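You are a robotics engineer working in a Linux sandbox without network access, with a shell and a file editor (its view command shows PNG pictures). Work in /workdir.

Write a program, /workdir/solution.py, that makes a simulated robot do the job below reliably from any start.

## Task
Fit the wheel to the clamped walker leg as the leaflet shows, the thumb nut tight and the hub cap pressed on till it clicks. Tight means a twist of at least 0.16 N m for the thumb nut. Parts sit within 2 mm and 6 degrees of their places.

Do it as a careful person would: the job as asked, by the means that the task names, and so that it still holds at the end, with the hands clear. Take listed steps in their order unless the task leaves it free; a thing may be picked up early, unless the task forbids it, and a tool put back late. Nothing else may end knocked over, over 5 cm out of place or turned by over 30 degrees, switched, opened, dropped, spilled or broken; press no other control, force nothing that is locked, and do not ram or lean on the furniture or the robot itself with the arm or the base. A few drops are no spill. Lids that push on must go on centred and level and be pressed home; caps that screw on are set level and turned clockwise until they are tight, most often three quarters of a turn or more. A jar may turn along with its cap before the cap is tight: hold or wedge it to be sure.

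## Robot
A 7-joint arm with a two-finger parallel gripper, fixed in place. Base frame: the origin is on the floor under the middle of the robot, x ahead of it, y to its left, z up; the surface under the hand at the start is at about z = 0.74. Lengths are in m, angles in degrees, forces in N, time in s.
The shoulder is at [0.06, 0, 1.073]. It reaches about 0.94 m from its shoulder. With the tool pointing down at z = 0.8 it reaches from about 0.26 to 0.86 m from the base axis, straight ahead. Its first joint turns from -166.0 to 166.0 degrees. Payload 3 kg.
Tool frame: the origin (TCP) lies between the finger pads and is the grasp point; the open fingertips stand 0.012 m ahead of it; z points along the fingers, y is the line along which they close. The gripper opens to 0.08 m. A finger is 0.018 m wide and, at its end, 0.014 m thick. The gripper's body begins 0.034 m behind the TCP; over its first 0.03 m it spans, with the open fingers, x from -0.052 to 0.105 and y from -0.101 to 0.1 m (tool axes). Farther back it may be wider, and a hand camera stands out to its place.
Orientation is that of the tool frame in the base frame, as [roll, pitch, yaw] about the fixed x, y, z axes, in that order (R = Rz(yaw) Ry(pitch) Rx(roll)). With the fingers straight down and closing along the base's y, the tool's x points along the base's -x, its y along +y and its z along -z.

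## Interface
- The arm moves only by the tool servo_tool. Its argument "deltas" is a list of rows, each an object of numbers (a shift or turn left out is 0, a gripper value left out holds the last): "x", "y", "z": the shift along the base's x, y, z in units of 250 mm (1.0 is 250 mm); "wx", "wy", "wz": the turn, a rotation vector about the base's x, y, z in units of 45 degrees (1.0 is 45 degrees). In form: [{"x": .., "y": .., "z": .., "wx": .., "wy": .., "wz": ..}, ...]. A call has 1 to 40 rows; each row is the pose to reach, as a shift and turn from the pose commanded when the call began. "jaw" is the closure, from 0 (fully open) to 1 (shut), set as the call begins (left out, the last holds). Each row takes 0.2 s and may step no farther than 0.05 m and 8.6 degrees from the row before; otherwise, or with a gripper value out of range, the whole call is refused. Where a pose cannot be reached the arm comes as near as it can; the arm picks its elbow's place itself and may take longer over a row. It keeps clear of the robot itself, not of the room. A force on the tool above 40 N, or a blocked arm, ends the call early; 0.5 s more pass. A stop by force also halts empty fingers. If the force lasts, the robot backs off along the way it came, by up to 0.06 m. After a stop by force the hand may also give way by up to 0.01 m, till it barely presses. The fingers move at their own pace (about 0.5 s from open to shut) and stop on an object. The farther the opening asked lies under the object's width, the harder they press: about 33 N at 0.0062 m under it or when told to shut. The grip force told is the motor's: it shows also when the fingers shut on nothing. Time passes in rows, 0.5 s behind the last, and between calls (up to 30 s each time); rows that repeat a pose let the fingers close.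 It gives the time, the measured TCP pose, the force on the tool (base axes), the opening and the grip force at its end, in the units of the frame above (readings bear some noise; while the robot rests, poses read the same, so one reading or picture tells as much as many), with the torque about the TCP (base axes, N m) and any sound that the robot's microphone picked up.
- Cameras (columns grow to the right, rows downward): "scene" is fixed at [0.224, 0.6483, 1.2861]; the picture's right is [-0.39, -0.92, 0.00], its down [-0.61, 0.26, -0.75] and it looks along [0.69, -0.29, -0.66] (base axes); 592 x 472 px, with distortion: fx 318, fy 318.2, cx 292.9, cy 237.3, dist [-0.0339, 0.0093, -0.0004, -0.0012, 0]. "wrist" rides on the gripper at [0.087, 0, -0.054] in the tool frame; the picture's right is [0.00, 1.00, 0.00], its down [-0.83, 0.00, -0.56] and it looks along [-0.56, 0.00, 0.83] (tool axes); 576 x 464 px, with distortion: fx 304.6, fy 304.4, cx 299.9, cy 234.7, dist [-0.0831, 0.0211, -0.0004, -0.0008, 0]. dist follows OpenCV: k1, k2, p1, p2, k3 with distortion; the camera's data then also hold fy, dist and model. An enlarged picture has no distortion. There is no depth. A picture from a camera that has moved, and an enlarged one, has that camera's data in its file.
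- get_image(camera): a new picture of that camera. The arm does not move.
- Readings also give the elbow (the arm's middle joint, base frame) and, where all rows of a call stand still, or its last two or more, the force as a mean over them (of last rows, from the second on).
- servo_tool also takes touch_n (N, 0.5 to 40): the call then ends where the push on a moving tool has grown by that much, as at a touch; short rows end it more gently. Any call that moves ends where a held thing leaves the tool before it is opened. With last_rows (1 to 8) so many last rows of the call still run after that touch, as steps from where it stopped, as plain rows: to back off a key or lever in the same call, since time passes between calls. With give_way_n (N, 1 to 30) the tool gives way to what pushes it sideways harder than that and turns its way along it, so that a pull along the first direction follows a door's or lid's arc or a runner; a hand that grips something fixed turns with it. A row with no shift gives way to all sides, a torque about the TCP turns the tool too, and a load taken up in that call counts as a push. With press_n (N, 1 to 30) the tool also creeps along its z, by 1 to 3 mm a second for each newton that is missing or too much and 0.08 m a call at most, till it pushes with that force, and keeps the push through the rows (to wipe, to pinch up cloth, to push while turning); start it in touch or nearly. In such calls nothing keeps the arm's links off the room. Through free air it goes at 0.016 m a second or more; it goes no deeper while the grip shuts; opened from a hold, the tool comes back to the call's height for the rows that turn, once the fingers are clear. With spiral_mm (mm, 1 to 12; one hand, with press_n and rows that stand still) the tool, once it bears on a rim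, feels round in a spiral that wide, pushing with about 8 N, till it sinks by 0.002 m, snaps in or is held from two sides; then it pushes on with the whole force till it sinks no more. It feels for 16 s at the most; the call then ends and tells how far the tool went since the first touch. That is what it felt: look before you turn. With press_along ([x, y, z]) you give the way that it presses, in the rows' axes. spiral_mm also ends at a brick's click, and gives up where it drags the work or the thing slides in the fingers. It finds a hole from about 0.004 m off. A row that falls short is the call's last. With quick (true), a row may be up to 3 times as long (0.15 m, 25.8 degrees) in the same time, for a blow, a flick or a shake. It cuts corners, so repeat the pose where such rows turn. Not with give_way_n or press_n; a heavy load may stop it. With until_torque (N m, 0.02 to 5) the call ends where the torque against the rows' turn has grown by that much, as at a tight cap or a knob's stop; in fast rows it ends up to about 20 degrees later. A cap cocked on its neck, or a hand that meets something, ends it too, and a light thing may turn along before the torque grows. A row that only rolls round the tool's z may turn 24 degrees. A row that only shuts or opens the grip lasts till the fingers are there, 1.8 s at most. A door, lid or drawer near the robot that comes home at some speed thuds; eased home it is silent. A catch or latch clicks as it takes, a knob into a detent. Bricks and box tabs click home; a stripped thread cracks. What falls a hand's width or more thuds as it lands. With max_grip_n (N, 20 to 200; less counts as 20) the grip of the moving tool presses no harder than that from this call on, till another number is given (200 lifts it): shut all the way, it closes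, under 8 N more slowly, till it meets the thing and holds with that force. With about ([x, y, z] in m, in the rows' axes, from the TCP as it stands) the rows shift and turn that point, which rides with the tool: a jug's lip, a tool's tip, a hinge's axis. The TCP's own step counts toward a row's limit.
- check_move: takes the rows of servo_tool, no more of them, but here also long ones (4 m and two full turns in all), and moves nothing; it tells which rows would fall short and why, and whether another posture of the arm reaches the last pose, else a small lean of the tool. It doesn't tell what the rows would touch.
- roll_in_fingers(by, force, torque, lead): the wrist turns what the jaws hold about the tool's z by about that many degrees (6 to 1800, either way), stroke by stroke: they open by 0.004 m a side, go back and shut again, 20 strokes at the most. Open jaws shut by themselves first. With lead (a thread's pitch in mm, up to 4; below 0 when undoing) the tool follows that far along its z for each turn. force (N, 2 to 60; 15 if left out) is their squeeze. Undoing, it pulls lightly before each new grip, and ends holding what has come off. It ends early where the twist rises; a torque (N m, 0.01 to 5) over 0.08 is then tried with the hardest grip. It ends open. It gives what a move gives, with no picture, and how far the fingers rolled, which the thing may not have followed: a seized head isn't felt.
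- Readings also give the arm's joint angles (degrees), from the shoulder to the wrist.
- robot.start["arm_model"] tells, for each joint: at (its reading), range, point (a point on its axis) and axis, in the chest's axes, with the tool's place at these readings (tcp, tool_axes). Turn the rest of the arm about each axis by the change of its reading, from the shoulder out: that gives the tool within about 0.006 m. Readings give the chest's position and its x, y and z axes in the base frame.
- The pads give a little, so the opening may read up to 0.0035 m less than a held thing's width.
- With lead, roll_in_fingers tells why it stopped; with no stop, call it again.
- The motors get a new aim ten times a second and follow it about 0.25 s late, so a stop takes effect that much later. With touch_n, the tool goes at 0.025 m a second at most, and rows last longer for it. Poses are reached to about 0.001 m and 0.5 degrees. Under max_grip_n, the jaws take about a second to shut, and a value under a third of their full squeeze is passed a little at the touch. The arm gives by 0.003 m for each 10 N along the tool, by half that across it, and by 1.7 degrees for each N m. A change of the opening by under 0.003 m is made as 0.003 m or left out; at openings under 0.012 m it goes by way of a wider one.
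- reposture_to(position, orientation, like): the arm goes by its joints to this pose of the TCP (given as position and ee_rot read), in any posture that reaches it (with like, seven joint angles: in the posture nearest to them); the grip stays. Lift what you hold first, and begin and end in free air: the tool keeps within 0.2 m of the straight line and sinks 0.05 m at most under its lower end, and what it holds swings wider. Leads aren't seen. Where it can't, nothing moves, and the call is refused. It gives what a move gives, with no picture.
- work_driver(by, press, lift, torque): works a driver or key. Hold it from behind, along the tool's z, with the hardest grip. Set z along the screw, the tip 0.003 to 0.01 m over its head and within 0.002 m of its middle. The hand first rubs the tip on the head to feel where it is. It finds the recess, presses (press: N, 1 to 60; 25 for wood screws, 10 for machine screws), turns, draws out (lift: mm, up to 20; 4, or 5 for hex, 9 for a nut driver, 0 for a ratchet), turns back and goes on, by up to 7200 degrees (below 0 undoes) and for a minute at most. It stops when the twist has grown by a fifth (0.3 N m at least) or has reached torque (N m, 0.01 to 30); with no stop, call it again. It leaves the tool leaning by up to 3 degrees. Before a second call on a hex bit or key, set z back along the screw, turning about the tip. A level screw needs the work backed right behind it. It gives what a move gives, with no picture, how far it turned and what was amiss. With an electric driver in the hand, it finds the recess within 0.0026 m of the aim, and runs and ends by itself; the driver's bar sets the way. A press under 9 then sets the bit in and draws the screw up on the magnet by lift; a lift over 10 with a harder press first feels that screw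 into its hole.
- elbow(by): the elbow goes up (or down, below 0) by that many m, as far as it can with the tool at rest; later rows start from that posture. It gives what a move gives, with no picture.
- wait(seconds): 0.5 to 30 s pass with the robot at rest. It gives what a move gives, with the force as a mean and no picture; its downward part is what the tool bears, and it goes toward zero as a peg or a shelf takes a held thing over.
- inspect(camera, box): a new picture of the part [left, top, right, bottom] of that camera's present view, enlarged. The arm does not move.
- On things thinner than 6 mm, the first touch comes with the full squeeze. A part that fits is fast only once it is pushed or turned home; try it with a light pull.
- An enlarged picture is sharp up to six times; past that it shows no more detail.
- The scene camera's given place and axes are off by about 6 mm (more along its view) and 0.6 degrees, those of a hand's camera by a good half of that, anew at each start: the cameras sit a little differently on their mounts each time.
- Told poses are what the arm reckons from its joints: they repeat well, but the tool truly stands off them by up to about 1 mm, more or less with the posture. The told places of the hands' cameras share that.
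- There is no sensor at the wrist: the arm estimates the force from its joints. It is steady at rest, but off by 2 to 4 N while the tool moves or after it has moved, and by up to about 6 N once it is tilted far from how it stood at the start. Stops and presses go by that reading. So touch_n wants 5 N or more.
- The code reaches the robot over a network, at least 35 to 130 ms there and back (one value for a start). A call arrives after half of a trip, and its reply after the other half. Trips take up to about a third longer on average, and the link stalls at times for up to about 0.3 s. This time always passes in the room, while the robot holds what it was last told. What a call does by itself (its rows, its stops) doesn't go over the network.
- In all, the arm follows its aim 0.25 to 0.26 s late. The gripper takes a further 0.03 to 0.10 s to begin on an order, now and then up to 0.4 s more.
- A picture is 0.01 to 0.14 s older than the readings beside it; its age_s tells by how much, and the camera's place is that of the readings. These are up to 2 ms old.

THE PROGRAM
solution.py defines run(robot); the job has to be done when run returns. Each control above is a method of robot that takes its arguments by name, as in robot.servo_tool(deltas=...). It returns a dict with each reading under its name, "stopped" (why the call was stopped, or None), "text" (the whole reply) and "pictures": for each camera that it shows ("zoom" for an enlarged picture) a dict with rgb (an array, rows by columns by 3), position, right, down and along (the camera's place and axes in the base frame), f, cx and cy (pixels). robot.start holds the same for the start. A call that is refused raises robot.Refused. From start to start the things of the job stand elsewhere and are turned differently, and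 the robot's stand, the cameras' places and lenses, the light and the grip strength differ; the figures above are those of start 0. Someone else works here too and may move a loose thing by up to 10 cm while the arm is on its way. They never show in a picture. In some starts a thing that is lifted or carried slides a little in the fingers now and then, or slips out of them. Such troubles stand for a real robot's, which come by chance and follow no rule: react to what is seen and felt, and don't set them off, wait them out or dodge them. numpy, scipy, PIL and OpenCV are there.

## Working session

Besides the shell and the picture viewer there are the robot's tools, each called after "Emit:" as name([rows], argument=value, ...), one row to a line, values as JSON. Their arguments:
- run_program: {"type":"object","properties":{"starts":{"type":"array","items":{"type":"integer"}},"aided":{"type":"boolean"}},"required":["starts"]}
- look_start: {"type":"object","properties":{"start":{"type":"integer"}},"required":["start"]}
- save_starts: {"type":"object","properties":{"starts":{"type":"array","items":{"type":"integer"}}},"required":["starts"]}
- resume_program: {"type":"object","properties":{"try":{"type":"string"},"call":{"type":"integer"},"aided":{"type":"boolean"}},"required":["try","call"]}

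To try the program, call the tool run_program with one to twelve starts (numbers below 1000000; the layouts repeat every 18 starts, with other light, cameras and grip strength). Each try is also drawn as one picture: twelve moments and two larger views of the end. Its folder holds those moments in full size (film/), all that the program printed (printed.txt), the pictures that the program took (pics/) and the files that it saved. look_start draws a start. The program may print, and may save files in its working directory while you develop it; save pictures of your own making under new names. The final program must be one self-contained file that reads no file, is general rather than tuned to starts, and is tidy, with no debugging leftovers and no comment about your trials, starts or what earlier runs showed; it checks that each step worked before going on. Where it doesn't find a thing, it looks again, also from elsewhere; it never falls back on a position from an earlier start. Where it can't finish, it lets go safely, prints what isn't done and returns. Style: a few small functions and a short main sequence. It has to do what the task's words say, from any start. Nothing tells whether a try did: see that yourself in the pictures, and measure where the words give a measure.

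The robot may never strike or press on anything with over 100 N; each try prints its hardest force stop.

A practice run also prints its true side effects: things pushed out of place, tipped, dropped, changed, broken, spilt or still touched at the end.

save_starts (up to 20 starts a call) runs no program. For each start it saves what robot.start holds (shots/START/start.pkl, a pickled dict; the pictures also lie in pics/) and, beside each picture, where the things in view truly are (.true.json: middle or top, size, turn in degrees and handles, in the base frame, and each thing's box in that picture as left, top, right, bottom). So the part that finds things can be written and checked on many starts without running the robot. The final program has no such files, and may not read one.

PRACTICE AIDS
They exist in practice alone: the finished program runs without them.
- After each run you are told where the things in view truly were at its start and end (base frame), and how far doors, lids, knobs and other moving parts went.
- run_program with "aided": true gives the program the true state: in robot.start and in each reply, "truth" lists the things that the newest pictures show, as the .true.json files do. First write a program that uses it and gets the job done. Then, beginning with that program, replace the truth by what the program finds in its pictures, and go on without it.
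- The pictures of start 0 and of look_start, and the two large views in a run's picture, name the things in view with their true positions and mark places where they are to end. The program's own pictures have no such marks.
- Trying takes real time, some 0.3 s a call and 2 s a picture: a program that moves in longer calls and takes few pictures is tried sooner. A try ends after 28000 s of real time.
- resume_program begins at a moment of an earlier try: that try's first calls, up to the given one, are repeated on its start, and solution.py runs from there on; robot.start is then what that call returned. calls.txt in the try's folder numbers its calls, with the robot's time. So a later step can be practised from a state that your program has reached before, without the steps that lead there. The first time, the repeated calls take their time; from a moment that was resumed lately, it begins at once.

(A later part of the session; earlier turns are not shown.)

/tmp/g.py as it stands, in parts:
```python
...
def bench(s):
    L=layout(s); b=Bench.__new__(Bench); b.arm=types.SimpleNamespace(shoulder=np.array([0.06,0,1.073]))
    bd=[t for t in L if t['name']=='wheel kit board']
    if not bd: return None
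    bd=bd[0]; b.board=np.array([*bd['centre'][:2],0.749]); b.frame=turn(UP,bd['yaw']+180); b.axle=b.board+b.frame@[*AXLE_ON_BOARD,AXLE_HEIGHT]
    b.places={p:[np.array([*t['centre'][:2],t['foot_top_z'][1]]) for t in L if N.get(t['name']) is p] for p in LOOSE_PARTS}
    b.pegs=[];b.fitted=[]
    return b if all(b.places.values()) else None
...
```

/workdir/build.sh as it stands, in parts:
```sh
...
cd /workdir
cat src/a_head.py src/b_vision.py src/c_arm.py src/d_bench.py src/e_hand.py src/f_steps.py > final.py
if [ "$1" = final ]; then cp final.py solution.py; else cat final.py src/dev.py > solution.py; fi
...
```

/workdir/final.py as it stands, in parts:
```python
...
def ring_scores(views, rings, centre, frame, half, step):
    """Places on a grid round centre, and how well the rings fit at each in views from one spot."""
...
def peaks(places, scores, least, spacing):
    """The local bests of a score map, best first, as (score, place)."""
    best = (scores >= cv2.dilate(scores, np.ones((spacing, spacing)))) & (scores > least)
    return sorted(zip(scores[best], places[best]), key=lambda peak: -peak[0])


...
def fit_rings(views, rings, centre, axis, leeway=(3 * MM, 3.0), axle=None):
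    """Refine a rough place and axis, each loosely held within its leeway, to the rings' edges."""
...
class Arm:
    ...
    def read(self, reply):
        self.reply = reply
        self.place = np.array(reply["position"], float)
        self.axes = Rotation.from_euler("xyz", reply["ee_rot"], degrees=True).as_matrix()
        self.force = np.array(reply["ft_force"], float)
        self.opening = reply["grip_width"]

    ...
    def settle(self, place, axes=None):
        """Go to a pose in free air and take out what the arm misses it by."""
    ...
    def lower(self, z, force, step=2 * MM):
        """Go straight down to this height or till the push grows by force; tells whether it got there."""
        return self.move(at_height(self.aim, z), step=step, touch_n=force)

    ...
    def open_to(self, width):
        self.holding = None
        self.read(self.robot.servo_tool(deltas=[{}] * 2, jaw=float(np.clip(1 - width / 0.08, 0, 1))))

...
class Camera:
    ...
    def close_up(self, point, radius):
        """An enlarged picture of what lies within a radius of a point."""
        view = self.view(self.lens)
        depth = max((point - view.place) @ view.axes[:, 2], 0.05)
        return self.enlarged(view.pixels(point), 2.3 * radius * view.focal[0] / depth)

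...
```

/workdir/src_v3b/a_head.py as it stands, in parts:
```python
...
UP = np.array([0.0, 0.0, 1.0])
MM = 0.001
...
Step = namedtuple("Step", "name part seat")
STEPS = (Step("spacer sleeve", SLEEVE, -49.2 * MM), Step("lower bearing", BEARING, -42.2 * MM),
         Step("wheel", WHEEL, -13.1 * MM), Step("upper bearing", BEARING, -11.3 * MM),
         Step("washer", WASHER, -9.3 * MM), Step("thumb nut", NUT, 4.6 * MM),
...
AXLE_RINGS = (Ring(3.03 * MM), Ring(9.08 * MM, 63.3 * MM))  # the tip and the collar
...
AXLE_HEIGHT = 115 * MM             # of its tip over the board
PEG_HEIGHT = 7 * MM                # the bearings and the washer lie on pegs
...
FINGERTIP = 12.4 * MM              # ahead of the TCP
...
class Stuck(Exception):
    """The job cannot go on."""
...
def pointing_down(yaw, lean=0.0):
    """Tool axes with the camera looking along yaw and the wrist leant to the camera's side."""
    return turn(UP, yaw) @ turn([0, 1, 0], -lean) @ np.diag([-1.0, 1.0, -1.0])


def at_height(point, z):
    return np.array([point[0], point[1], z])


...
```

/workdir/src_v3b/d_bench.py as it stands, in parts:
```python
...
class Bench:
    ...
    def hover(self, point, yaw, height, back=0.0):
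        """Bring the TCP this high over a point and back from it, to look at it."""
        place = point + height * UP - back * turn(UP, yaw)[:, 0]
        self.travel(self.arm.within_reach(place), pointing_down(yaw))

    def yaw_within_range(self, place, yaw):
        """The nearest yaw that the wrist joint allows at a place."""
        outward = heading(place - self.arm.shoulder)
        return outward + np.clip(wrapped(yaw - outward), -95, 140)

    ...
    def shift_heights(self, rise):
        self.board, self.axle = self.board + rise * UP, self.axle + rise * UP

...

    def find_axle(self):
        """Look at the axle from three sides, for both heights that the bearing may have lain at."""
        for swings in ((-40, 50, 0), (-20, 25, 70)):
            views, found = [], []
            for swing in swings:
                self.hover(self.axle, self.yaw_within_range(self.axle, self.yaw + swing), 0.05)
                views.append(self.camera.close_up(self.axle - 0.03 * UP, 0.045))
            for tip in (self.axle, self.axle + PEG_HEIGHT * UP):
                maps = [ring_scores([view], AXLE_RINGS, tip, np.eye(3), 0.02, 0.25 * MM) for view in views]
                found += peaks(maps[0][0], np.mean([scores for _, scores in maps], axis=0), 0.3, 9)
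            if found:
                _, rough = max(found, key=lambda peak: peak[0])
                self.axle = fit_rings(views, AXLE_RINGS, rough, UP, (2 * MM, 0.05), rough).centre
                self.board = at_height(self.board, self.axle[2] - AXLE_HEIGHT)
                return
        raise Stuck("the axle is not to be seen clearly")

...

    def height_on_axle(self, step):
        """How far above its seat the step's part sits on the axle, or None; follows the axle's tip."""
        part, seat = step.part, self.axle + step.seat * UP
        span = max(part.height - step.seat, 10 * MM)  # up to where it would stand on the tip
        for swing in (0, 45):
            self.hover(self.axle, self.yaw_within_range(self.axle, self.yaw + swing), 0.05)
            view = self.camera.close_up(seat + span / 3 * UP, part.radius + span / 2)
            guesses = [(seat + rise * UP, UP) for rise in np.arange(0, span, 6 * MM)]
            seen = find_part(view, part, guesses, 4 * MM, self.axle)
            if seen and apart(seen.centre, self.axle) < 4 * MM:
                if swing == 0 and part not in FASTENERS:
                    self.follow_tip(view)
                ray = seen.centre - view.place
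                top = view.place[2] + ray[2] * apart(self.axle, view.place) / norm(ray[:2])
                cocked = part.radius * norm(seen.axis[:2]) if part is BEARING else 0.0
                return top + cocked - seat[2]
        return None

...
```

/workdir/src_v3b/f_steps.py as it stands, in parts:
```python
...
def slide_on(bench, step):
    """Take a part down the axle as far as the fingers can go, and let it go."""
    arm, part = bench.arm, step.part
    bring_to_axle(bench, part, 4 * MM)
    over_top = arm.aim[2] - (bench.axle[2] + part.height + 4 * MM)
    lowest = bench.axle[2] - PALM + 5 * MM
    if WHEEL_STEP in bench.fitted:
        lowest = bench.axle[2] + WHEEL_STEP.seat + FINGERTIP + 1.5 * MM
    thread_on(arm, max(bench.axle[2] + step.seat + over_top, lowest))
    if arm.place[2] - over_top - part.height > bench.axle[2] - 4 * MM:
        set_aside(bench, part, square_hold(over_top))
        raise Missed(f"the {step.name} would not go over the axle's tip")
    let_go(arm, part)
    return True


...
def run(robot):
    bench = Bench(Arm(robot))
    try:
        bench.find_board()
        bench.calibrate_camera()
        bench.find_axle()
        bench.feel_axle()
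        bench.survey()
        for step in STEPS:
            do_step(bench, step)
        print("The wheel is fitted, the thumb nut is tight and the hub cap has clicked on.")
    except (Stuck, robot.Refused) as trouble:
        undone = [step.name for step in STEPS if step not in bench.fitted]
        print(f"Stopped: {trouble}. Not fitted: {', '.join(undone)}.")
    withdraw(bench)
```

View /workdir/runs/041_start4017/film.png

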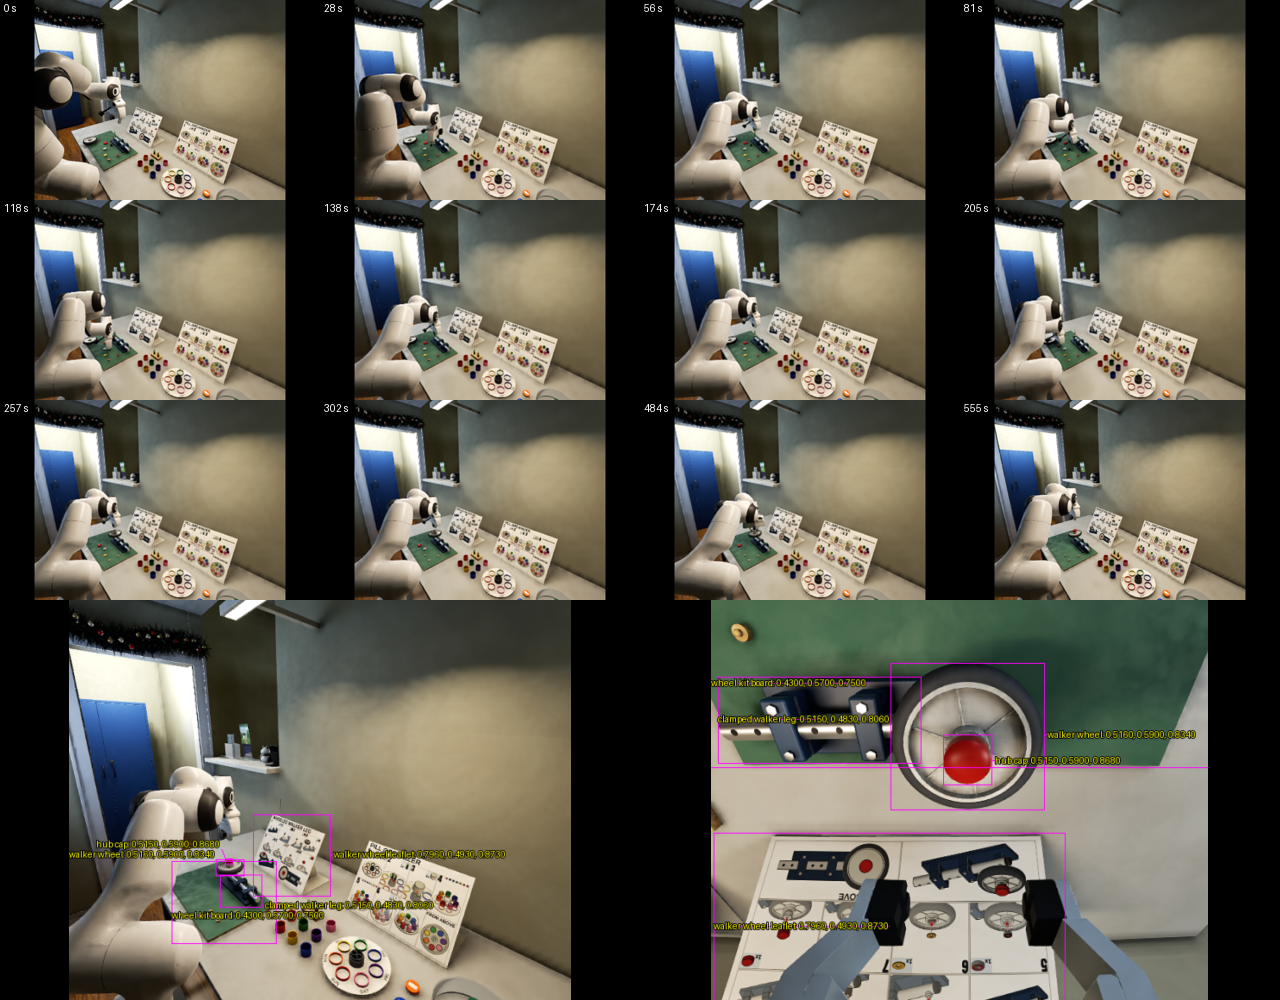

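```bash
cd /workdir; for d in runs/*; do f=$d/printed.txt; [ -f $f ] || continue; n=$(grep -c "Another attempt" $f); st=$(grep -c "Stopped" $f); if [ $n -gt 0 -o $st -gt 0 ]; then echo "$d: $(grep -h 'Another attempt\|Stopped' $f | sed 's/Another attempt is needed: the //; s/Not fitted.*//' | uniq -c | tr -s ' ' | tr '\n' '|' | cut -c1-230)"; fi; done
```

```text
runs/012_start0:  1 Stopped: the upper bearing sits 3.5 mm off its seat. Not done: upper bearing, washer, thumb nut, hub cap|
runs/013_start13:  1 [ 805.1] Stopped: the thumb nut is not to be found where the hand can take it. Not done: thumb nut, hub cap|
runs/013_start5:  1 [ 757.7] Stopped: the thumb nut is not to be found where the hand can take it. Not done: thumb nut, hub cap|
runs/016_start12:  1 [ 191.8] wheel is not in the fingers.| 1 [ 366.1] thumb nut is not in the fingers.| 1 [ 412.7] thumb nut is not in the fingers.|
runs/016_start15:  1 [ 251.8] wheel is not in the fingers.| 1 [ 408.1] thumb nut is not in the fingers.|
runs/016_start7:  1 [ 53.0] Stopped: the kit board is not to be seen. Not done: spacer sleeve, lower bearing, wheel, upper bearing, washer, thumb nut, hub cap|
runs/017_start113:  1 [ 108.1] bearing is not in the fingers.|
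runs/017_start115:  1 [ 134.0] hub cap is not in the fingers.|
runs/017_start116:  1 [ 74.7] spacer sleeve is not in the fingers.| 1 [ 226.2] bearing is not in the fingers.|
runs/017_start120:  1 [ 139.2] hub cap is not in the fingers.|
runs/018_start200:  1 [ 74.7] spacer sleeve is not in the fingers.|
runs/018_start206:  1 [ 165.1] wheel is not in the fingers.|
runs/021_start201:  1 [ 263.6] Stopped: enough. |
runs/021_start203:  1 [ 186.8] wheel is not in the fingers.| 1 [ 278.2] Stopped: enough. |
runs/021_start208:  1 [ 227.7] Stopped: enough. |
runs/021_start210:  1 [ 234.6] Stopped: enough. |
runs/023_start1:  1 [ 432.8] Stopped: the bearing is not to be found where the hand can take it. |
runs/023_start12:  1 [ 490.6] Stopped: the bearing is not to be found where the hand can take it. |
runs/023_start2:  1 [ 418.1] washer is not in the fingers.|
runs/023_start3:  1 [ 133.8] spacer sleeve is not in the fingers.|
runs/023_start7:  1 [ 564.2] fingers met something beside the thumb nut.|
runs/023_start8:  1 [ 101.0] spacer sleeve is not in the fingers.| 1 [ 310.5] Stopped: the spacer sleeve is not to be found where the hand can take it. |
runs/024_start0:  1 [ 263.6] Stopped: enough. |
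runs/024_start14:  1 [ 102.9] Stopped: the arm cannot bring the spacer sleeve to its place. |
runs/024_start7:  1 [ 219.6] Stopped: enough. |
runs/025_start0:  1 [ 262.0] Stopped: enough. |
runs/025_start7:  1 [ 232.1] fingers met something beside the spacer sleeve.| 1 [ 480.4] Stopped: enough. |
runs/026_start10:  1 [ 175.8] Stopped: enough. |
runs/026_start12:  1 [ 233.4] Stopped: the spacer sleeve is not to be found where the hand can take it. |
runs/026_start7:  1 [ 150.5] Stopped: enough. |
runs/027_start3010:  1 spacer sleeve is not in the fingers.|
runs/027_start3011:  1 thumb nut is not in the fingers.|
runs/028_start123459:  1 spacer sleeve is not in the fingers.| 1 thumb nut is not in the fingers.|
runs/028_start3019:  1 wheel is not in the fingers.| 1 washer would not go over the axle's tip.| 2 washer is not in the fingers.| 1 Stopped: the washer is not to be found where the hand can take it. |
runs/028_start654321:  1 spacer sleeve is not in the fingers.|
runs/028_start77778:  1 thumb nut is not in the fingers.|
runs/029_start3019:  1 [ 215.9] wheel is not in the fingers.| 1 [ 340.4] washer is not in the fingers.| 1 [ 435.2] Stopped: the washer is not to be found where the hand can take it. |
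runs/033_start3019:  1 [ 372.1] washer is not in the fingers.| 1 [ 412.7] washer is not in the fingers.| 1 [ 508.1] fingers met something beside the washer.| 1 [ 549.1] washer is not in the fingers.|
runs/036_start3019:  1 [ 375.6] washer is not in the fingers.|
runs/039_start4000:  1 [ 216.8] bearing is not in the fingers.|
runs/039_start4001:  1 [ 63.2] Stopped: the axle is not to be seen clearly. |
runs/039_start4002:  1 [ 251.2] washer is not in the fingers.| 1 [ 337.7] Stopped: the washer is not to be found where the hand can take it. |
runs/039_start4004:  1 [ 137.5] bearing is not in the fingers.| 1 [ 279.6] fingers met something beside the bearing.| 1 [ 321.6] wheel is not in the fingers.| 1 [ 463.3] fingers met something beside the bearing.| 1 [ 493.9] fingers met something besi
runs/039_start4007:  1 [ 251.4] thumb nut is not in the fingers.|
runs/039_start4011:  1 [ 291.7] thumb nut is not in the fingers.|
runs/040_start4000:  1 Stopped: test over. |
runs/040_start4001:  1 Stopped: test over. |
runs/040_start4003:  1 Stopped: test over. |
runs/040_start4005:  1 Stopped: test over. |
runs/041_start4013:  1 [ 85.7] spacer sleeve is not in the fingers.|
runs/041_start4017:  1 [ 85.8] spacer sleeve is not in the fingers.|
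```

```bash
cd /workdir; python3 - <<'EOF'
p='src/d_bench.py'; s=open(p).read()
i=s.index('    def find_axle'); j=s.index('    def height_on_axle')
s=s[:i]+'''    def see_axle(self, swings):
        """Place the axle by views from these sides, whether the bearing lay on its peg or beside it."""
        views, found = [], []
        for swing in swings:
            self.hover(self.axle, self.yaw_within_range(self.axle, self.yaw + swing), 0.05)
            views.append(self.camera.close_up(self.axle - 0.03 * UP, 0.045))
        for tip in (self.axle, self.axle + PEG_HEIGHT * UP):
            maps = [ring_scores([view], AXLE_RINGS, tip, np.eye(3), 0.02, 0.25 * MM) for view in views]
            found += peaks(maps[0][0], np.mean([scores for _, scores in maps], axis=0), 0.3, 9)
        if found:
            _, rough = max(found, key=lambda peak: peak[0])
            self.axle = fit_rings(views, AXLE_RINGS, rough, UP, (2 * MM, 0.05), rough).centre
            self.board = at_height(self.board, self.axle[2] - AXLE_HEIGHT)
        return bool(found)

    def feel_axle(self):
        """Touch the tip till two touches agree: pictures do not tell how high the camera sits."""
        arm, expected = self.arm, self.axle[2] + FINGERTIP
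        arm.open_to(0)
        rise = 20 * MM
        for _ in range(4):
            arm.settle(at_height(self.axle, expected + rise + 3 * MM), pointing_down(self.yaw))
            if arm.lower(expected - 20 * MM, 6):
                break
            before, rise = rise, arm.place[2] - expected
            if abs(rise - before) < MM:
                self.camera.offset = self.camera.offset + rise * UP @ arm.axes
                self.shift_heights(rise)
                return True
        return False

    def find_axle(self):
        if not any(self.see_axle(swings) and self.feel_axle() for swings in ((-40, 50, 0), (-20, 25, 70))):
            raise Stuck("the axle is not to be found")

'''+s[j:]
open(p,'w').write(s)
p='src/f_steps.py'; s=open(p).read()
s=s.replace("        bench.feel_axle()\n","")
s=s.replace("WHEEL_STEP.seat + FINGERTIP + 1.5 * MM","WHEEL_STEP.seat + FINGERTIP + 1 * MM")
open(p,'w').write(s)
p='src/a_head.py'; s=open(p).read()
s=s.replace("SLEEVE, -49.2 * MM","SLEEVE, -49.5 * MM").replace("BEARING, -42.2 * MM","BEARING, -42.4 * MM").replace("WHEEL, -13.1 * MM","WHEEL, -12.6 * MM")
open(p,'w').write(s)
EOF
./build.sh final; awk 'length>110' final.py
```

```text
1102 final.py
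```

Emit:
run_program(starts=[5000,5001,5002,5003,5004,5005,5006,5007,5008,5009,5010,5011])

```text
start 5000: the program ran to its end; ended at 493 s after 256 calls; force stops 0; side effects: none; picture: runs/042_start5000/film.png
truly, at the start (base frame, m): spacer sleeve middle [0.545, 0.538, 0.756], turned 95.0 degrees; wheel bearing middle [0.505, 0.27, 0.759], turned -90.0 degrees; walker wheel middle [0.504, 0.66, 0.766], turned 103.0 degrees; wheel bearing middle [0.58, 0.27, 0.759], turned -90.0 degrees; brass washer middle [0.505, 0.345, 0.758], turned -90.0 degrees; thumb nut middle [0.548, 0.434, 0.755], turned -171.0 degrees; hub cap middle [0.575, 0.37, 0.757], turned -90.0 degrees; day cup middle [0.66, 0.003, 0.755], turned -90.0 degrees; day cup middle [0.66, 0.076, 0.755], turned -90.0 degrees; day cup middle [0.66, -0.07, 0.755], turned -90.0 degrees; day cup middle [0.73, 0.025, 0.755], turned -90.0 degrees; day cup middle [0.73, -0.047, 0.755], turned -90.0 degrees; day cup middle [0.73, 0.097, 0.755], turned -90.0 degrees; timer battery middle [0.81, 0.037, 0.769], turned -90.0 degrees; timer battery middle [0.81, 0.083, 0.769], turned -90.0 degrees
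truly, at the end (base frame, m): walker wheel middle [0.665, 0.49, 0.834], turned 83.0 degrees; hub cap middle [0.664, 0.49, 0.868], turned -75.0 degrees; clamped walker leg middle [0.665, 0.383, 0.806], turned -90.0 degrees; wheel kit board middle [0.58, 0.47, 0.75], turned -90.0 degrees; walker wheel leaflet middle [0.904, 0.547, 0.873], turned -73.0 degrees
The wheel is fitted, the thumb nut is tight and the hub cap has clicked on.

start 5001: the program ran to its end; ended at 550 s after 285 calls; force stops 0; side effects: none; picture: runs/042_start5001/film.png
truly, at the start (base frame, m): spacer sleeve middle [0.53, 0.406, 0.756], turned 19.0 degrees; wheel bearing middle [0.555, 0.22, 0.759], turned -90.0 degrees; walker wheel middle [0.525, 0.626, 0.766], turned -163.0 degrees; wheel bearing middle [0.63, 0.22, 0.759], turned -90.0 degrees; brass washer middle [0.555, 0.295, 0.758], turned -90.0 degrees; thumb nut middle [0.621, 0.427, 0.755], turned -167.0 degrees; hub cap middle [0.629, 0.488, 0.757], turned 141.0 degrees
truly, at the end (base frame, m): walker wheel middle [0.715, 0.44, 0.834], turned -163.0 degrees; hub cap middle [0.715, 0.44, 0.868], turned 141.0 degrees; clamped walker leg middle [0.715, 0.333, 0.806], turned -90.0 degrees; wheel kit board middle [0.63, 0.42, 0.75], turned -90.0 degrees; walker wheel leaflet middle [0.994, 0.438, 0.873], turned -100.0 degrees
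The wheel is fitted, the thumb nut is tight and the hub cap has clicked on.

start 5002: the program ran to its end; ended at 479 s after 243 calls; force stops 0; side effects: none; picture: runs/042_start5002/film.png
truly, at the start (base frame, m): spacer sleeve middle [0.5, 0.415, 0.756], turned -23.0 degrees; wheel bearing middle [0.405, 0.17, 0.759], turned -90.0 degrees; walker wheel middle [0.488, 0.533, 0.766], turned -56.0 degrees; wheel bearing middle [0.48, 0.17, 0.759], turned -90.0 degrees; brass washer middle [0.405, 0.245, 0.758], turned -90.0 degrees; thumb nut middle [0.388, 0.321, 0.755], turned 29.0 degrees; hub cap middle [0.457, 0.329, 0.757], turned -144.0 degrees
truly, at the end (base frame, m): walker wheel middle [0.565, 0.39, 0.834], turned -56.0 degrees; hub cap middle [0.565, 0.39, 0.868], turned -134.0 degrees; clamped walker leg middle [0.565, 0.283, 0.806], turned -90.0 degrees; wheel kit board middle [0.48, 0.37, 0.75], turned -90.0 degrees; walker wheel leaflet middle [0.816, 0.472, 0.873], turned -83.0 degrees
The wheel is fitted, the thumb nut is tight and the hub cap has clicked on.

start 5003: the program ran to its end; ended at 385 s after 301 calls; force stops 0; side effects: none; picture: runs/042_start5003/film.png
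truly, at the start (base frame, m): spacer sleeve middle [0.443, 0.497, 0.756], turned 7.0 degrees; wheel bearing middle [0.405, 0.27, 0.759], turned -90.0 degrees; walker wheel middle [0.386, 0.632, 0.766], turned -19.0 degrees; wheel bearing middle [0.48, 0.27, 0.759], turned -90.0 degrees; brass washer middle [0.405, 0.345, 0.758], turned -90.0 degrees; thumb nut middle [0.383, 0.466, 0.755], turned 164.0 degrees; hub cap middle [0.465, 0.444, 0.757], turned 89.0 degrees
truly, at the end (base frame, m): wheel bearing middle [0.565, 0.49, 0.849], turned -84.0 degrees; walker wheel middle [0.566, 0.49, 0.834], turned -19.0 degrees; brass washer middle [0.565, 0.49, 0.854], turned -90.0 degrees; thumb nut middle [0.373, 0.512, 0.755], turned -135.0 degrees; hub cap middle [0.442, 0.409, 0.757], turned 73.0 degrees; wheel kit board middle [0.48, 0.47, 0.75], turned -90.0 degrees; clamped walker leg middle [0.565, 0.383, 0.806], turned -90.0 degrees
Another attempt is needed: the thumb nut is not in the fingers.
Stopped: the thumb nut is not to be found where the hand can take it. Not fitted: thumb nut, hub cap.

start 5004: the program ran to its end; ended at 523 s after 278 calls; force stops 0; side effects: none; picture: runs/042_start5004/film.png
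truly, at the start (base frame, m): spacer sleeve middle [0.529, 0.388, 0.756], turned 49.0 degrees; wheel bearing middle [0.455, 0.22, 0.759], turned -90.0 degrees; walker wheel middle [0.522, 0.63, 0.766], turned -5.0 degrees; wheel bearing middle [0.53, 0.22, 0.759], turned -90.0 degrees; brass washer middle [0.455, 0.295, 0.758], turned -90.0 degrees; thumb nut middle [0.518, 0.502, 0.755], turned 47.0 degrees; hub cap middle [0.525, 0.32, 0.757], turned -90.0 degrees; wheel kit board middle [0.53, 0.42, 0.75], turned -90.0 degrees; clamped walker leg middle [0.615, 0.333, 0.806], turned -90.0 degrees
truly, at the end (base frame, m): walker wheel middle [0.615, 0.44, 0.834], turned -5.0 degrees; hub cap middle [0.615, 0.44, 0.868], turned -90.0 degrees; clamped walker leg middle [0.615, 0.333, 0.806], turned -90.0 degrees; wheel kit board middle [0.53, 0.42, 0.75], turned -90.0 degrees; walker wheel leaflet middle [0.896, 0.491, 0.873], turned -77.0 degrees
The wheel is fitted, the thumb nut is tight and the hub cap has clicked on.

start 5005: the program ran to its end; ended at 488 s after 245 calls; force stops 0; side effects: none; picture: runs/042_start5005/film.png
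truly, at the start (base frame, m): spacer sleeve middle [0.332, 0.473, 0.756], turned -135.0 degrees; wheel bearing middle [0.355, 0.27, 0.759], turned -90.0 degrees; walker wheel middle [0.394, 0.659, 0.766], turned 139.0 degrees; wheel bearing middle [0.43, 0.27, 0.759], turned -90.0 degrees; brass washer middle [0.355, 0.345, 0.758], turned -90.0 degrees; thumb nut middle [0.4, 0.452, 0.755], turned 137.0 degrees; hub cap middle [0.425, 0.37, 0.757], turned -90.0 degrees; wheel kit board middle [0.43, 0.47, 0.75], turned -90.0 degrees
truly, at the end (base frame, m): walker wheel middle [0.516, 0.49, 0.834], turned 139.0 degrees; hub cap middle [0.515, 0.49, 0.868], turned -90.0 degrees; clamped walker leg middle [0.515, 0.383, 0.806], turned -90.0 degrees; wheel kit board middle [0.43, 0.47, 0.75], turned -90.0 degrees; walker wheel leaflet middle [0.814, 0.376, 0.873], turned -80.0 degrees
The wheel is fitted, the thumb nut is tight and the hub cap has clicked on.

start 5006: the program ran to its end; ended at 512 s after 271 calls; force stops 0; side effects: none; picture: runs/042_start5006/film.png
truly, at the start (base frame, m): spacer sleeve middle [0.44, 0.47, 0.756], turned -131.0 degrees; wheel bearing middle [0.405, 0.22, 0.759], turned -90.0 degrees; walker wheel middle [0.411, 0.609, 0.766], turned -162.0 degrees; wheel bearing middle [0.48, 0.22, 0.759], turned -90.0 degrees; brass washer middle [0.405, 0.295, 0.758], turned -90.0 degrees; thumb nut middle [0.379, 0.369, 0.755], turned 142.0 degrees; hub cap middle [0.441, 0.392, 0.757], turned -162.0 degrees; wheel kit board middle [0.48, 0.42, 0.75], turned -90.0 degrees; clamped walker leg middle [0.565, 0.333, 0.806], turned -90.0 degrees
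truly, at the end (base frame, m): walker wheel middle [0.566, 0.44, 0.834], turned -175.0 degrees; hub cap middle [0.565, 0.44, 0.868], turned -162.0 degrees; clamped walker leg middle [0.565, 0.333, 0.806], turned -90.0 degrees; wheel kit board middle [0.48, 0.42, 0.75], turned -90.0 degrees; walker wheel leaflet middle [0.834, 0.415, 0.873], turned -97.0 degrees
Another attempt is needed: the wheel is not in the fingers.
The wheel is fitted, the thumb nut is tight and the hub cap has clicked on.

start 5007: the program ran to its end; ended at 541 s after 277 calls; force stops 0; side effects: none; picture: runs/042_start5007/film.png
truly, at the start (base frame, m): spacer sleeve middle [0.45, 0.546, 0.756], turned -179.0 degrees; wheel bearing middle [0.355, 0.37, 0.759], turned -90.0 degrees; walker wheel middle [0.329, 0.746, 0.766], turned 160.0 degrees; wheel bearing middle [0.43, 0.37, 0.759], turned -90.0 degrees; brass washer middle [0.355, 0.445, 0.758], turned -90.0 degrees; thumb nut middle [0.385, 0.529, 0.755], turned -63.0 degrees; hub cap middle [0.427, 0.617, 0.757], turned 128.0 degrees; day cup middle [0.51, 0.176, 0.755], turned -90.0 degrees; day cup middle [0.51, 0.103, 0.755], turned -90.0 degrees; day cup middle [0.58, 0.197, 0.755], turned -90.0 degrees; clamped walker leg middle [0.515, 0.482, 0.806], turned -90.0 degrees; day cup middle [0.58, 0.125, 0.755], turned -90.0 degrees; day cup middle [0.51, 0.03, 0.755], turned -90.0 degrees; timer battery middle [0.66, 0.183, 0.769], turned -90.0 degrees; timer battery middle [0.66, 0.137, 0.769], turned -90.0 degrees; wheel kit board middle [0.43, 0.57, 0.75], turned -90.0 degrees
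truly, at the end (base frame, m): walker wheel middle [0.516, 0.59, 0.834], turned 140.0 degrees; hub cap middle [0.515, 0.59, 0.867], turned 123.0 degrees; clamped walker leg middle [0.515, 0.483, 0.806], turned -90.0 degrees; wheel kit board middle [0.43, 0.57, 0.75], turned -90.0 degrees; walker wheel leaflet middle [0.796, 0.493, 0.873], turned -89.0 degrees
The wheel is fitted, the thumb nut is tight and the hub cap has clicked on.

start 5008: the program ran to its end; ended at 512 s after 268 calls; force stops 0; side effects: none; picture: runs/042_start5008/film.png
truly, at the start (base frame, m): spacer sleeve middle [0.439, 0.433, 0.756], turned 121.0 degrees; wheel bearing middle [0.455, 0.27, 0.759], turned -90.0 degrees; walker wheel middle [0.469, 0.597, 0.766], turned -86.0 degrees; wheel bearing middle [0.53, 0.27, 0.759], turned -90.0 degrees; brass washer middle [0.455, 0.345, 0.758], turned -90.0 degrees; thumb nut middle [0.497, 0.396, 0.755], turned -108.0 degrees; hub cap middle [0.542, 0.477, 0.757], turned 2.0 degrees; clamped walker leg middle [0.615, 0.383, 0.806], turned -90.0 degrees; wheel kit board middle [0.53, 0.47, 0.75], turned -90.0 degrees; day cup middle [0.61, 0.076, 0.755], turned -90.0 degrees; day cup middle [0.68, 0.097, 0.755], turned -90.0 degrees; day cup middle [0.61, 0.003, 0.755], turned -90.0 degrees
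truly, at the end (base frame, m): walker wheel middle [0.616, 0.49, 0.834], turned -86.0 degrees; hub cap middle [0.615, 0.49, 0.868], turned 2.0 degrees; clamped walker leg middle [0.615, 0.383, 0.806], turned -90.0 degrees; wheel kit board middle [0.53, 0.47, 0.75], turned -90.0 degrees; walker wheel leaflet middle [0.848, 0.477, 0.873], turned -81.0 degrees
The wheel is fitted, the thumb nut is tight and the hub cap has clicked on.

start 5009: the program ran to its end; ended at 536 s after 273 calls; force stops 0; side effects: none; picture: runs/042_start5009/film.png
truly, at the start (base frame, m): spacer sleeve middle [0.665, -0.137, 0.756], turned -133.0 degrees; wheel bearing middle [0.477, -0.237, 0.759], turned -135.0 degrees; walker wheel middle [0.801, 0.03, 0.766], turned -81.0 degrees; wheel bearing middle [0.53, -0.29, 0.759], turned -135.0 degrees; brass washer middle [0.53, -0.184, 0.758], turned -135.0 degrees; thumb nut middle [0.591, -0.146, 0.755], turned 163.0 degrees; hub cap middle [0.714, -0.12, 0.757], turned 129.0 degrees; day cup middle [0.45, -0.484, 0.755], turned -135.0 degrees; clamped walker leg middle [0.67, -0.27, 0.806], turned -135.0 degrees; day cup middle [0.398, -0.535, 0.755], turned -135.0 degrees; day cup middle [0.514, -0.518, 0.755], turned -135.0 degrees; wheel kit board middle [0.672, -0.148, 0.75], turned -135.0 degrees; day cup middle [0.463, -0.569, 0.755], turned -135.0 degrees; day cup middle [0.346, -0.587, 0.755], turned -135.0 degrees; timer battery middle [0.561, -0.585, 0.769], turned -135.0 degrees; day cup middle [0.412, -0.62, 0.755], turned -135.0 degrees
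truly, at the end (base frame, m): walker wheel middle [0.746, -0.195, 0.834], turned -81.0 degrees; hub cap middle [0.746, -0.195, 0.868], turned 126.0 degrees; clamped walker leg middle [0.67, -0.271, 0.806], turned -135.0 degrees; wheel kit board middle [0.672, -0.149, 0.75], turned -135.0 degrees; walker wheel leaflet middle [0.836, -0.465, 0.873], turned -128.0 degrees
The wheel is fitted, the thumb nut is tight and the hub cap has clicked on.

start 5010: the program ran to its end; ended at 654 s after 268 calls; force stops 0; side effects: none; picture: runs/042_start5010/film.png
truly, at the start (base frame, m): spacer sleeve middle [0.38, 0.449, 0.756], turned -17.0 degrees; wheel bearing middle [0.405, 0.22, 0.759], turned -90.0 degrees; walker wheel middle [0.505, 0.608, 0.766], turned -136.0 degrees; wheel bearing middle [0.48, 0.22, 0.759], turned -90.0 degrees; brass washer middle [0.405, 0.295, 0.758], turned -90.0 degrees; thumb nut middle [0.444, 0.409, 0.755], turned 132.0 degrees; hub cap middle [0.47, 0.476, 0.757], turned 133.0 degrees; day cup middle [0.56, -0.047, 0.755], turned -90.0 degrees; day cup middle [0.56, 0.026, 0.755], turned -90.0 degrees; day cup middle [0.56, -0.12, 0.755], turned -90.0 degrees; day cup middle [0.63, -0.025, 0.755], turned -90.0 degrees; day cup middle [0.63, 0.047, 0.755], turned -90.0 degrees; day cup middle [0.63, -0.097, 0.755], turned -90.0 degrees; timer battery middle [0.71, -0.013, 0.769], turned -90.0 degrees; timer battery middle [0.71, 0.033, 0.769], turned -90.0 degrees; battery block middle [0.71, 0.01, 0.749], turned -90.0 degrees
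truly, at the end (base frame, m): walker wheel middle [0.565, 0.44, 0.834], turned -136.0 degrees; hub cap middle [0.565, 0.44, 0.868], turned 123.0 degrees; clamped walker leg middle [0.565, 0.333, 0.806], turned -90.0 degrees; wheel kit board middle [0.48, 0.42, 0.75], turned -90.0 degrees; walker wheel leaflet middle [0.811, 0.351, 0.873], turned -74.0 degrees
The wheel is fitted, the thumb nut is tight and the hub cap has clicked on.

start 5011: the program ran to its end; ended at 585 s after 339 calls; force stops 0; side effects: none; picture: runs/042_start5011/film.png
truly, at the start (base frame, m): spacer sleeve middle [0.489, 0.441, 0.756], turned -110.0 degrees; wheel bearing middle [0.405, 0.22, 0.759], turned -90.0 degrees; walker wheel middle [0.415, 0.565, 0.766], turned -34.0 degrees; wheel bearing middle [0.48, 0.22, 0.759], turned -90.0 degrees; brass washer middle [0.405, 0.295, 0.758], turned -90.0 degrees; thumb nut middle [0.411, 0.342, 0.755], turned -177.0 degrees; hub cap middle [0.487, 0.335, 0.757], turned -56.0 degrees; day cup middle [0.56, 0.026, 0.755], turned -90.0 degrees; day cup middle [0.63, 0.047, 0.755], turned -90.0 degrees; day cup middle [0.56, -0.047, 0.755], turned -90.0 degrees; clamped walker leg middle [0.565, 0.332, 0.806], turned -90.0 degrees; day cup middle [0.63, -0.025, 0.755], turned -90.0 degrees; timer battery middle [0.71, 0.033, 0.769], turned -90.0 degrees; timer battery middle [0.71, -0.013, 0.769], turned -90.0 degrees; day cup middle [0.56, -0.12, 0.755], turned -90.0 degrees; battery block middle [0.71, 0.01, 0.749], turned -90.0 degrees
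truly, at the end (base frame, m): walker wheel middle [0.567, 0.44, 0.834], turned -38.0 degrees; hub cap middle [0.567, 0.44, 0.868], turned -45.0 degrees; clamped walker leg middle [0.566, 0.333, 0.806], turned -90.0 degrees; wheel kit board middle [0.481, 0.42, 0.75], turned -90.0 degrees; walker wheel leaflet middle [0.84, 0.402, 0.873], turned -87.0 degrees
Another attempt is needed: the hub cap is not in the fingers.
The wheel is fitted, the thumb nut is tight and the hub cap has clicked on.
```

```bash
cd /workdir; ls runs/042_start5003/pics | grep png | tail -62 | tr '\n' ' '; cat lab.py; tail -75 runs/042_start5003/calls.txt | cut -c1-90 | head -40
```

```text
196_zoom.png 202_zoom.png 209_zoom.png 218_zoom.png 223_zoom.png 233_zoom.png 235_zoom.png 238_zoom.png 239_zoom.png 240_zoom.png 241_zoom.png 242_zoom.png 243_zoom.png 248_zoom.png 251_zoom.png 252_zoom.png 253_zoom.png 254_zoom.png 255_zoom.png 256_zoom.png 262_zoom.png 265_zoom.png 266_zoom.png 267_zoom.png 268_zoom.png 269_zoom.png 270_zoom.png 275_zoom.png 279_zoom.png 280_zoom.png 281_zoom.png 282_zoom.png 283_zoom.png 284_zoom.png 289_zoom.png 292_zoom.png 293_zoom.png 294_zoom.png 295_zoom.png 296_zoom.png 297_zoom.png 303_zoom.png 306_zoom.png 307_zoom.png 308_zoom.png 309_zoom.png 310_zoom.png 311_zoom.png 316_zoom.png 319_zoom.png 320_zoom.png 321_zoom.png 322_zoom.png 323_zoom.png 324_zoom.png 327_zoom.png 328_zoom.png 329_zoom.png 330_zoom.png 331_zoom.png 332_zoom.png 337_zoom.png import sys,cv2,numpy as np,glob
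run=sys.argv[1]; c=int(sys.argv[2]); ims=[]
for i in sys.argv[3:]:
    f=glob.glob(f'runs/{run}/pics/{int(i):03d}_*.png')[0]
    im=cv2.resize(cv2.imread(f),(480,387)); cv2.putText(im,i,(5,18),0,.6,(0,255,255),2); ims.append(im)
while len(ims)%c: ims.append(ims[0]*0)
cv2.imwrite('/tmp/m.png',np.vstack([np.hstack(ims[i:i+c]) for i in range(0,len(ims),c)]))
227 321.3 s servo_tool
228 321.4 s inspect
229 323.1 s servo_tool
230 325.1 s servo_tool
231 325.2 s inspect
232 325.3 s inspect
233 325.4 s inspect
234 325.4 s inspect
235 325.5 s inspect
236 325.6 s inspect
237 327.8 s check_move
238 328.8 s servo_tool
239 330.7 s servo_tool
240 332.3 s servo_tool
241 332.4 s inspect
242 334.1 s servo_tool
243 336.1 s servo_tool
244 336.2 s inspect
245 336.2 s inspect
246 336.3 s inspect
247 336.4 s inspect
248 336.5 s inspect
249 336.6 s inspect
250 339.0 s check_move
251 340.0 s servo_tool
252 341.9 s servo_tool
253 343.5 s servo_tool
254 343.6 s inspect
255 345.3 s servo_tool
256 347.5 s servo_tool
257 347.6 s inspect
258 347.7 s inspect
259 347.8 s inspect
260 347.9 s inspect
261 348.0 s inspect
262 348.1 s inspect
263 350.3 s check_move
264 351.3 s servo_tool
265 353.5 s servo_tool
266 355.1 s servo_tool
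```

View /workdir/runs/042_start5003/film.png

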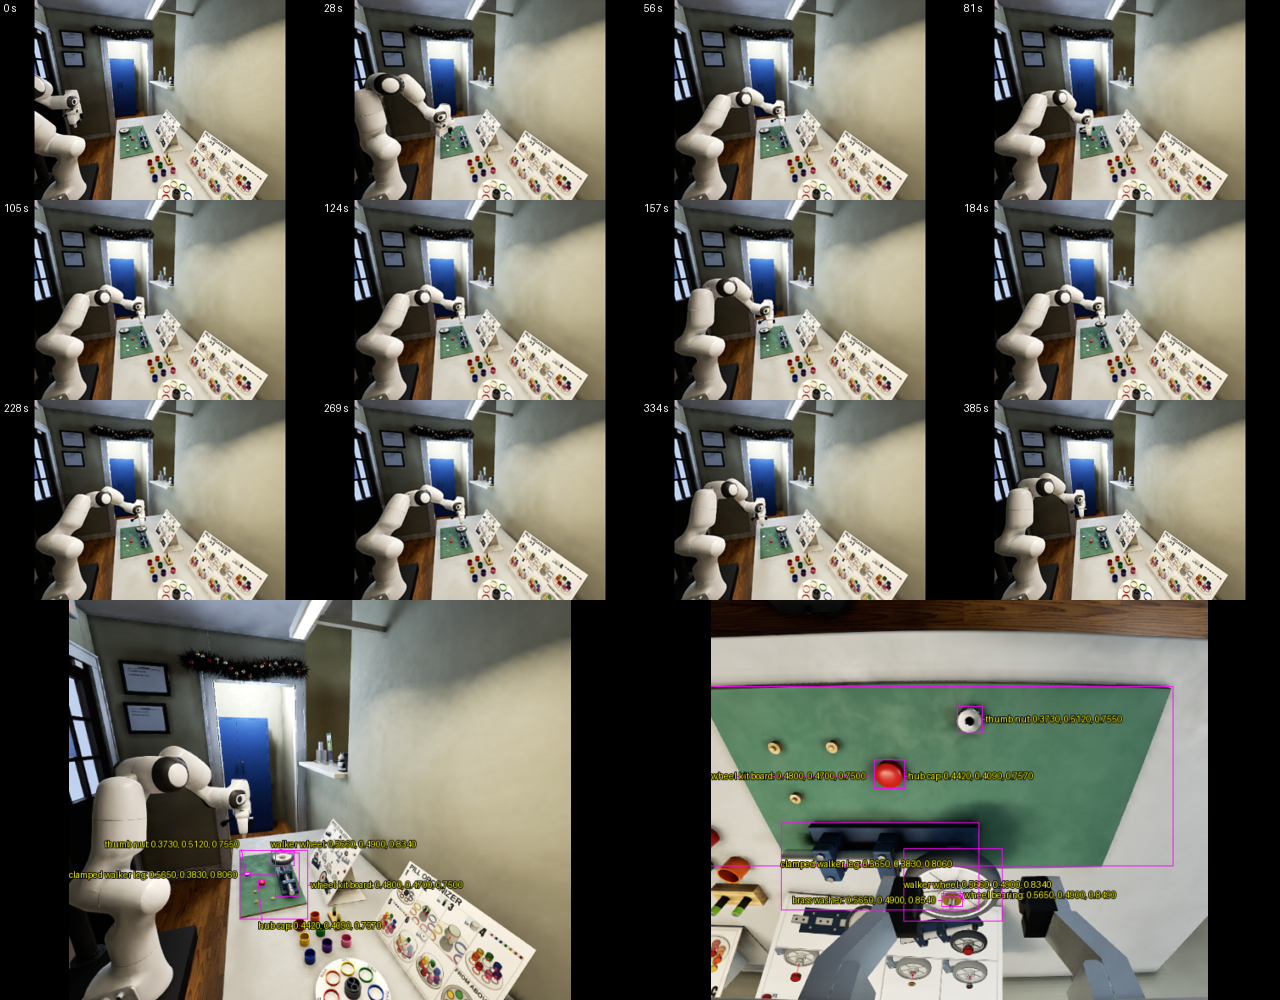

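```bash
cd /workdir; python3 lab.py 042_start5003 3 223 248 262 275 289 303
```

```text
(no output)
```

View /tmp/m.png

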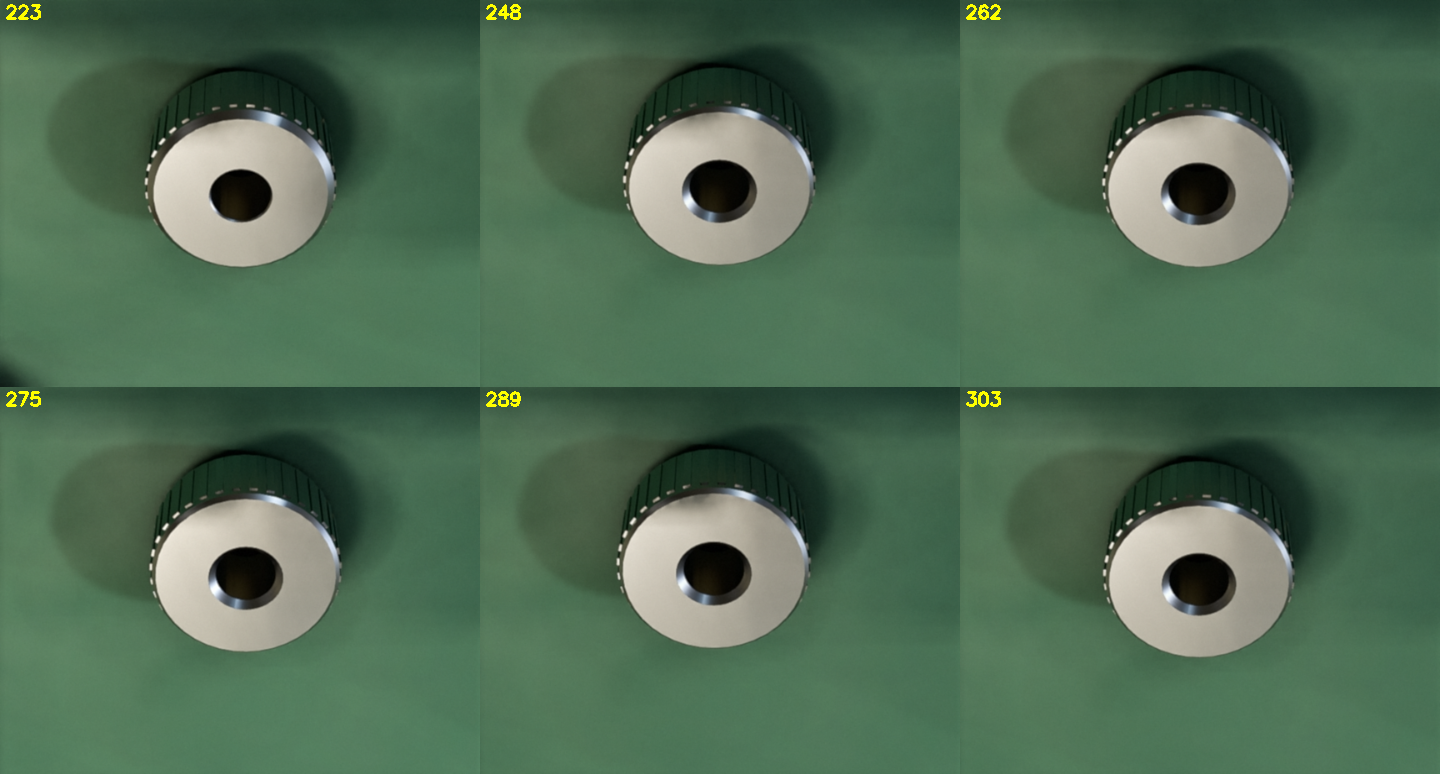

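```bash
cd /workdir; cat src/rest_test.py; echo ----; cat src/drop.py; sed -n 192,216p runs/042_start5003/calls.txt; head -3 runs/042_start5003/calls.txt; cat runs/042_start5003/pics/248_zoom.json | head -c 900
```

```text
# ---- experiment: pick a flat washer
import pickle
np.set_printoptions(precision=4, suppress=True, linewidth=200)
def setup(robot):
    S=pickle.load(open('/workdir/shots/3019/start.pkl','rb'))
    class Proxy:
        def __getattr__(self,k): return getattr(robot,k)
    r=Proxy(); r.start=S
    arm=Arm(r); bench=Bench(arm)
    arm.read(robot.start); arm.aim_here()
    bench.camera.offset=np.array([0.09256880553279732, -0.0018470895268806917, -0.06097801982208695])
    bench.camera.tilt=np.array([[0.010029265650076682, -0.8263151121668688, -0.5631187700966608], [0.9998948468133524, 0.0023884764038134077, 0.014303513434521459], [-0.010474213413106682, -0.5632030100994883, 0.8262521771640021]])
    bench.board=np.array([0.6642,0.055,0.7502]); bench.frame=turn(UP,45); bench.axle=np.array([0.7456,0.0174,0.8651])
    bench.fitted=list(STEPS[:4])
    return bench

def run(robot):
    bench=setup(robot)
    try:
        bench.survey()
        for step in STEPS[4:]: do_step(bench,step)
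        print('done')
    except Stuck as t: print('Stuck',t)
    withdraw(bench)
----

# ---- development: let go of each part once, to exercise the recovery
_pick0=pick; _DROPPED={}; _RNG=np.random.default_rng()
def pick(bench, part):
    hold=_pick0(bench, part); arm=bench.arm
    if _DROPPED.get(part,0)<1:
        _DROPPED[part]=_DROPPED.get(part,0)+1
        side=0
        if _RNG.random()<0.4:
            arm.move(at_height(arm.aim,bench.travel_height),step=0.025)
            way=(bench.axle-arm.aim)*[1,1,0]; side=_RNG.uniform(0,max(0.0,norm(way)-0.11-part.radius))
            arm.move(arm.aim+unit(way)*side); go=unit(way)*0.035
        else:
            arm.move(arm.aim+_RNG.uniform(0,0.11)*UP,step=0.025); go=0.03*UP
        _b.print(_t(),'DROP',part.name,np.round(arm.place,3),'side',round(side,3))
        arm.holding=None
        arm.follow([(arm.aim+go*k/2,arm.aim_axes) for k in (1,2,2)],jaw=float(1-(part.width+0.004)/0.08))
        arm.open_to(part.width+GRIP_ROOM)
        raise Missed('dropped')
    return hold
_print1=print
def print(*a):
    if a and str(a[0]).endswith('dropped.'): _OUT.append(a[0])
    else: _print1(*a)
192 282.5 s inspect
193 284.1 s servo_tool
194 286.1 s servo_tool
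195 288.1 s servo_tool
196 289.5 s servo_tool
197 291.0 s servo_tool
198 292.2 s servo_tool
199 293.2 s servo_tool
200 295.1 s servo_tool
201 295.2 s inspect
202 297.8 s servo_tool
203 297.9 s inspect
204 300.2 s servo_tool
205 300.3 s inspect
206 300.4 s inspect
207 300.5 s inspect
208 300.6 s inspect
209 300.7 s inspect
210 300.8 s inspect
211 305.3 s check_move
212 306.3 s servo_tool
213 308.0 s servo_tool
214 309.6 s servo_tool
215 309.7 s inspect
216 311.4 s servo_tool
1 3.7 s servo_tool
2 3.8 s get_image
3 6.1 s servo_tool
{"position": [0.2881, 0.5124, 0.8917], "right": [-0.0015, 1.0, -0.0059], "down": [0.8265, 0.0045, 0.5629], "along": [0.5629, -0.004, -0.8265], "f": 1340.5, "cx": 285.1, "cy": 246.8, "age_s": 0.118}
```

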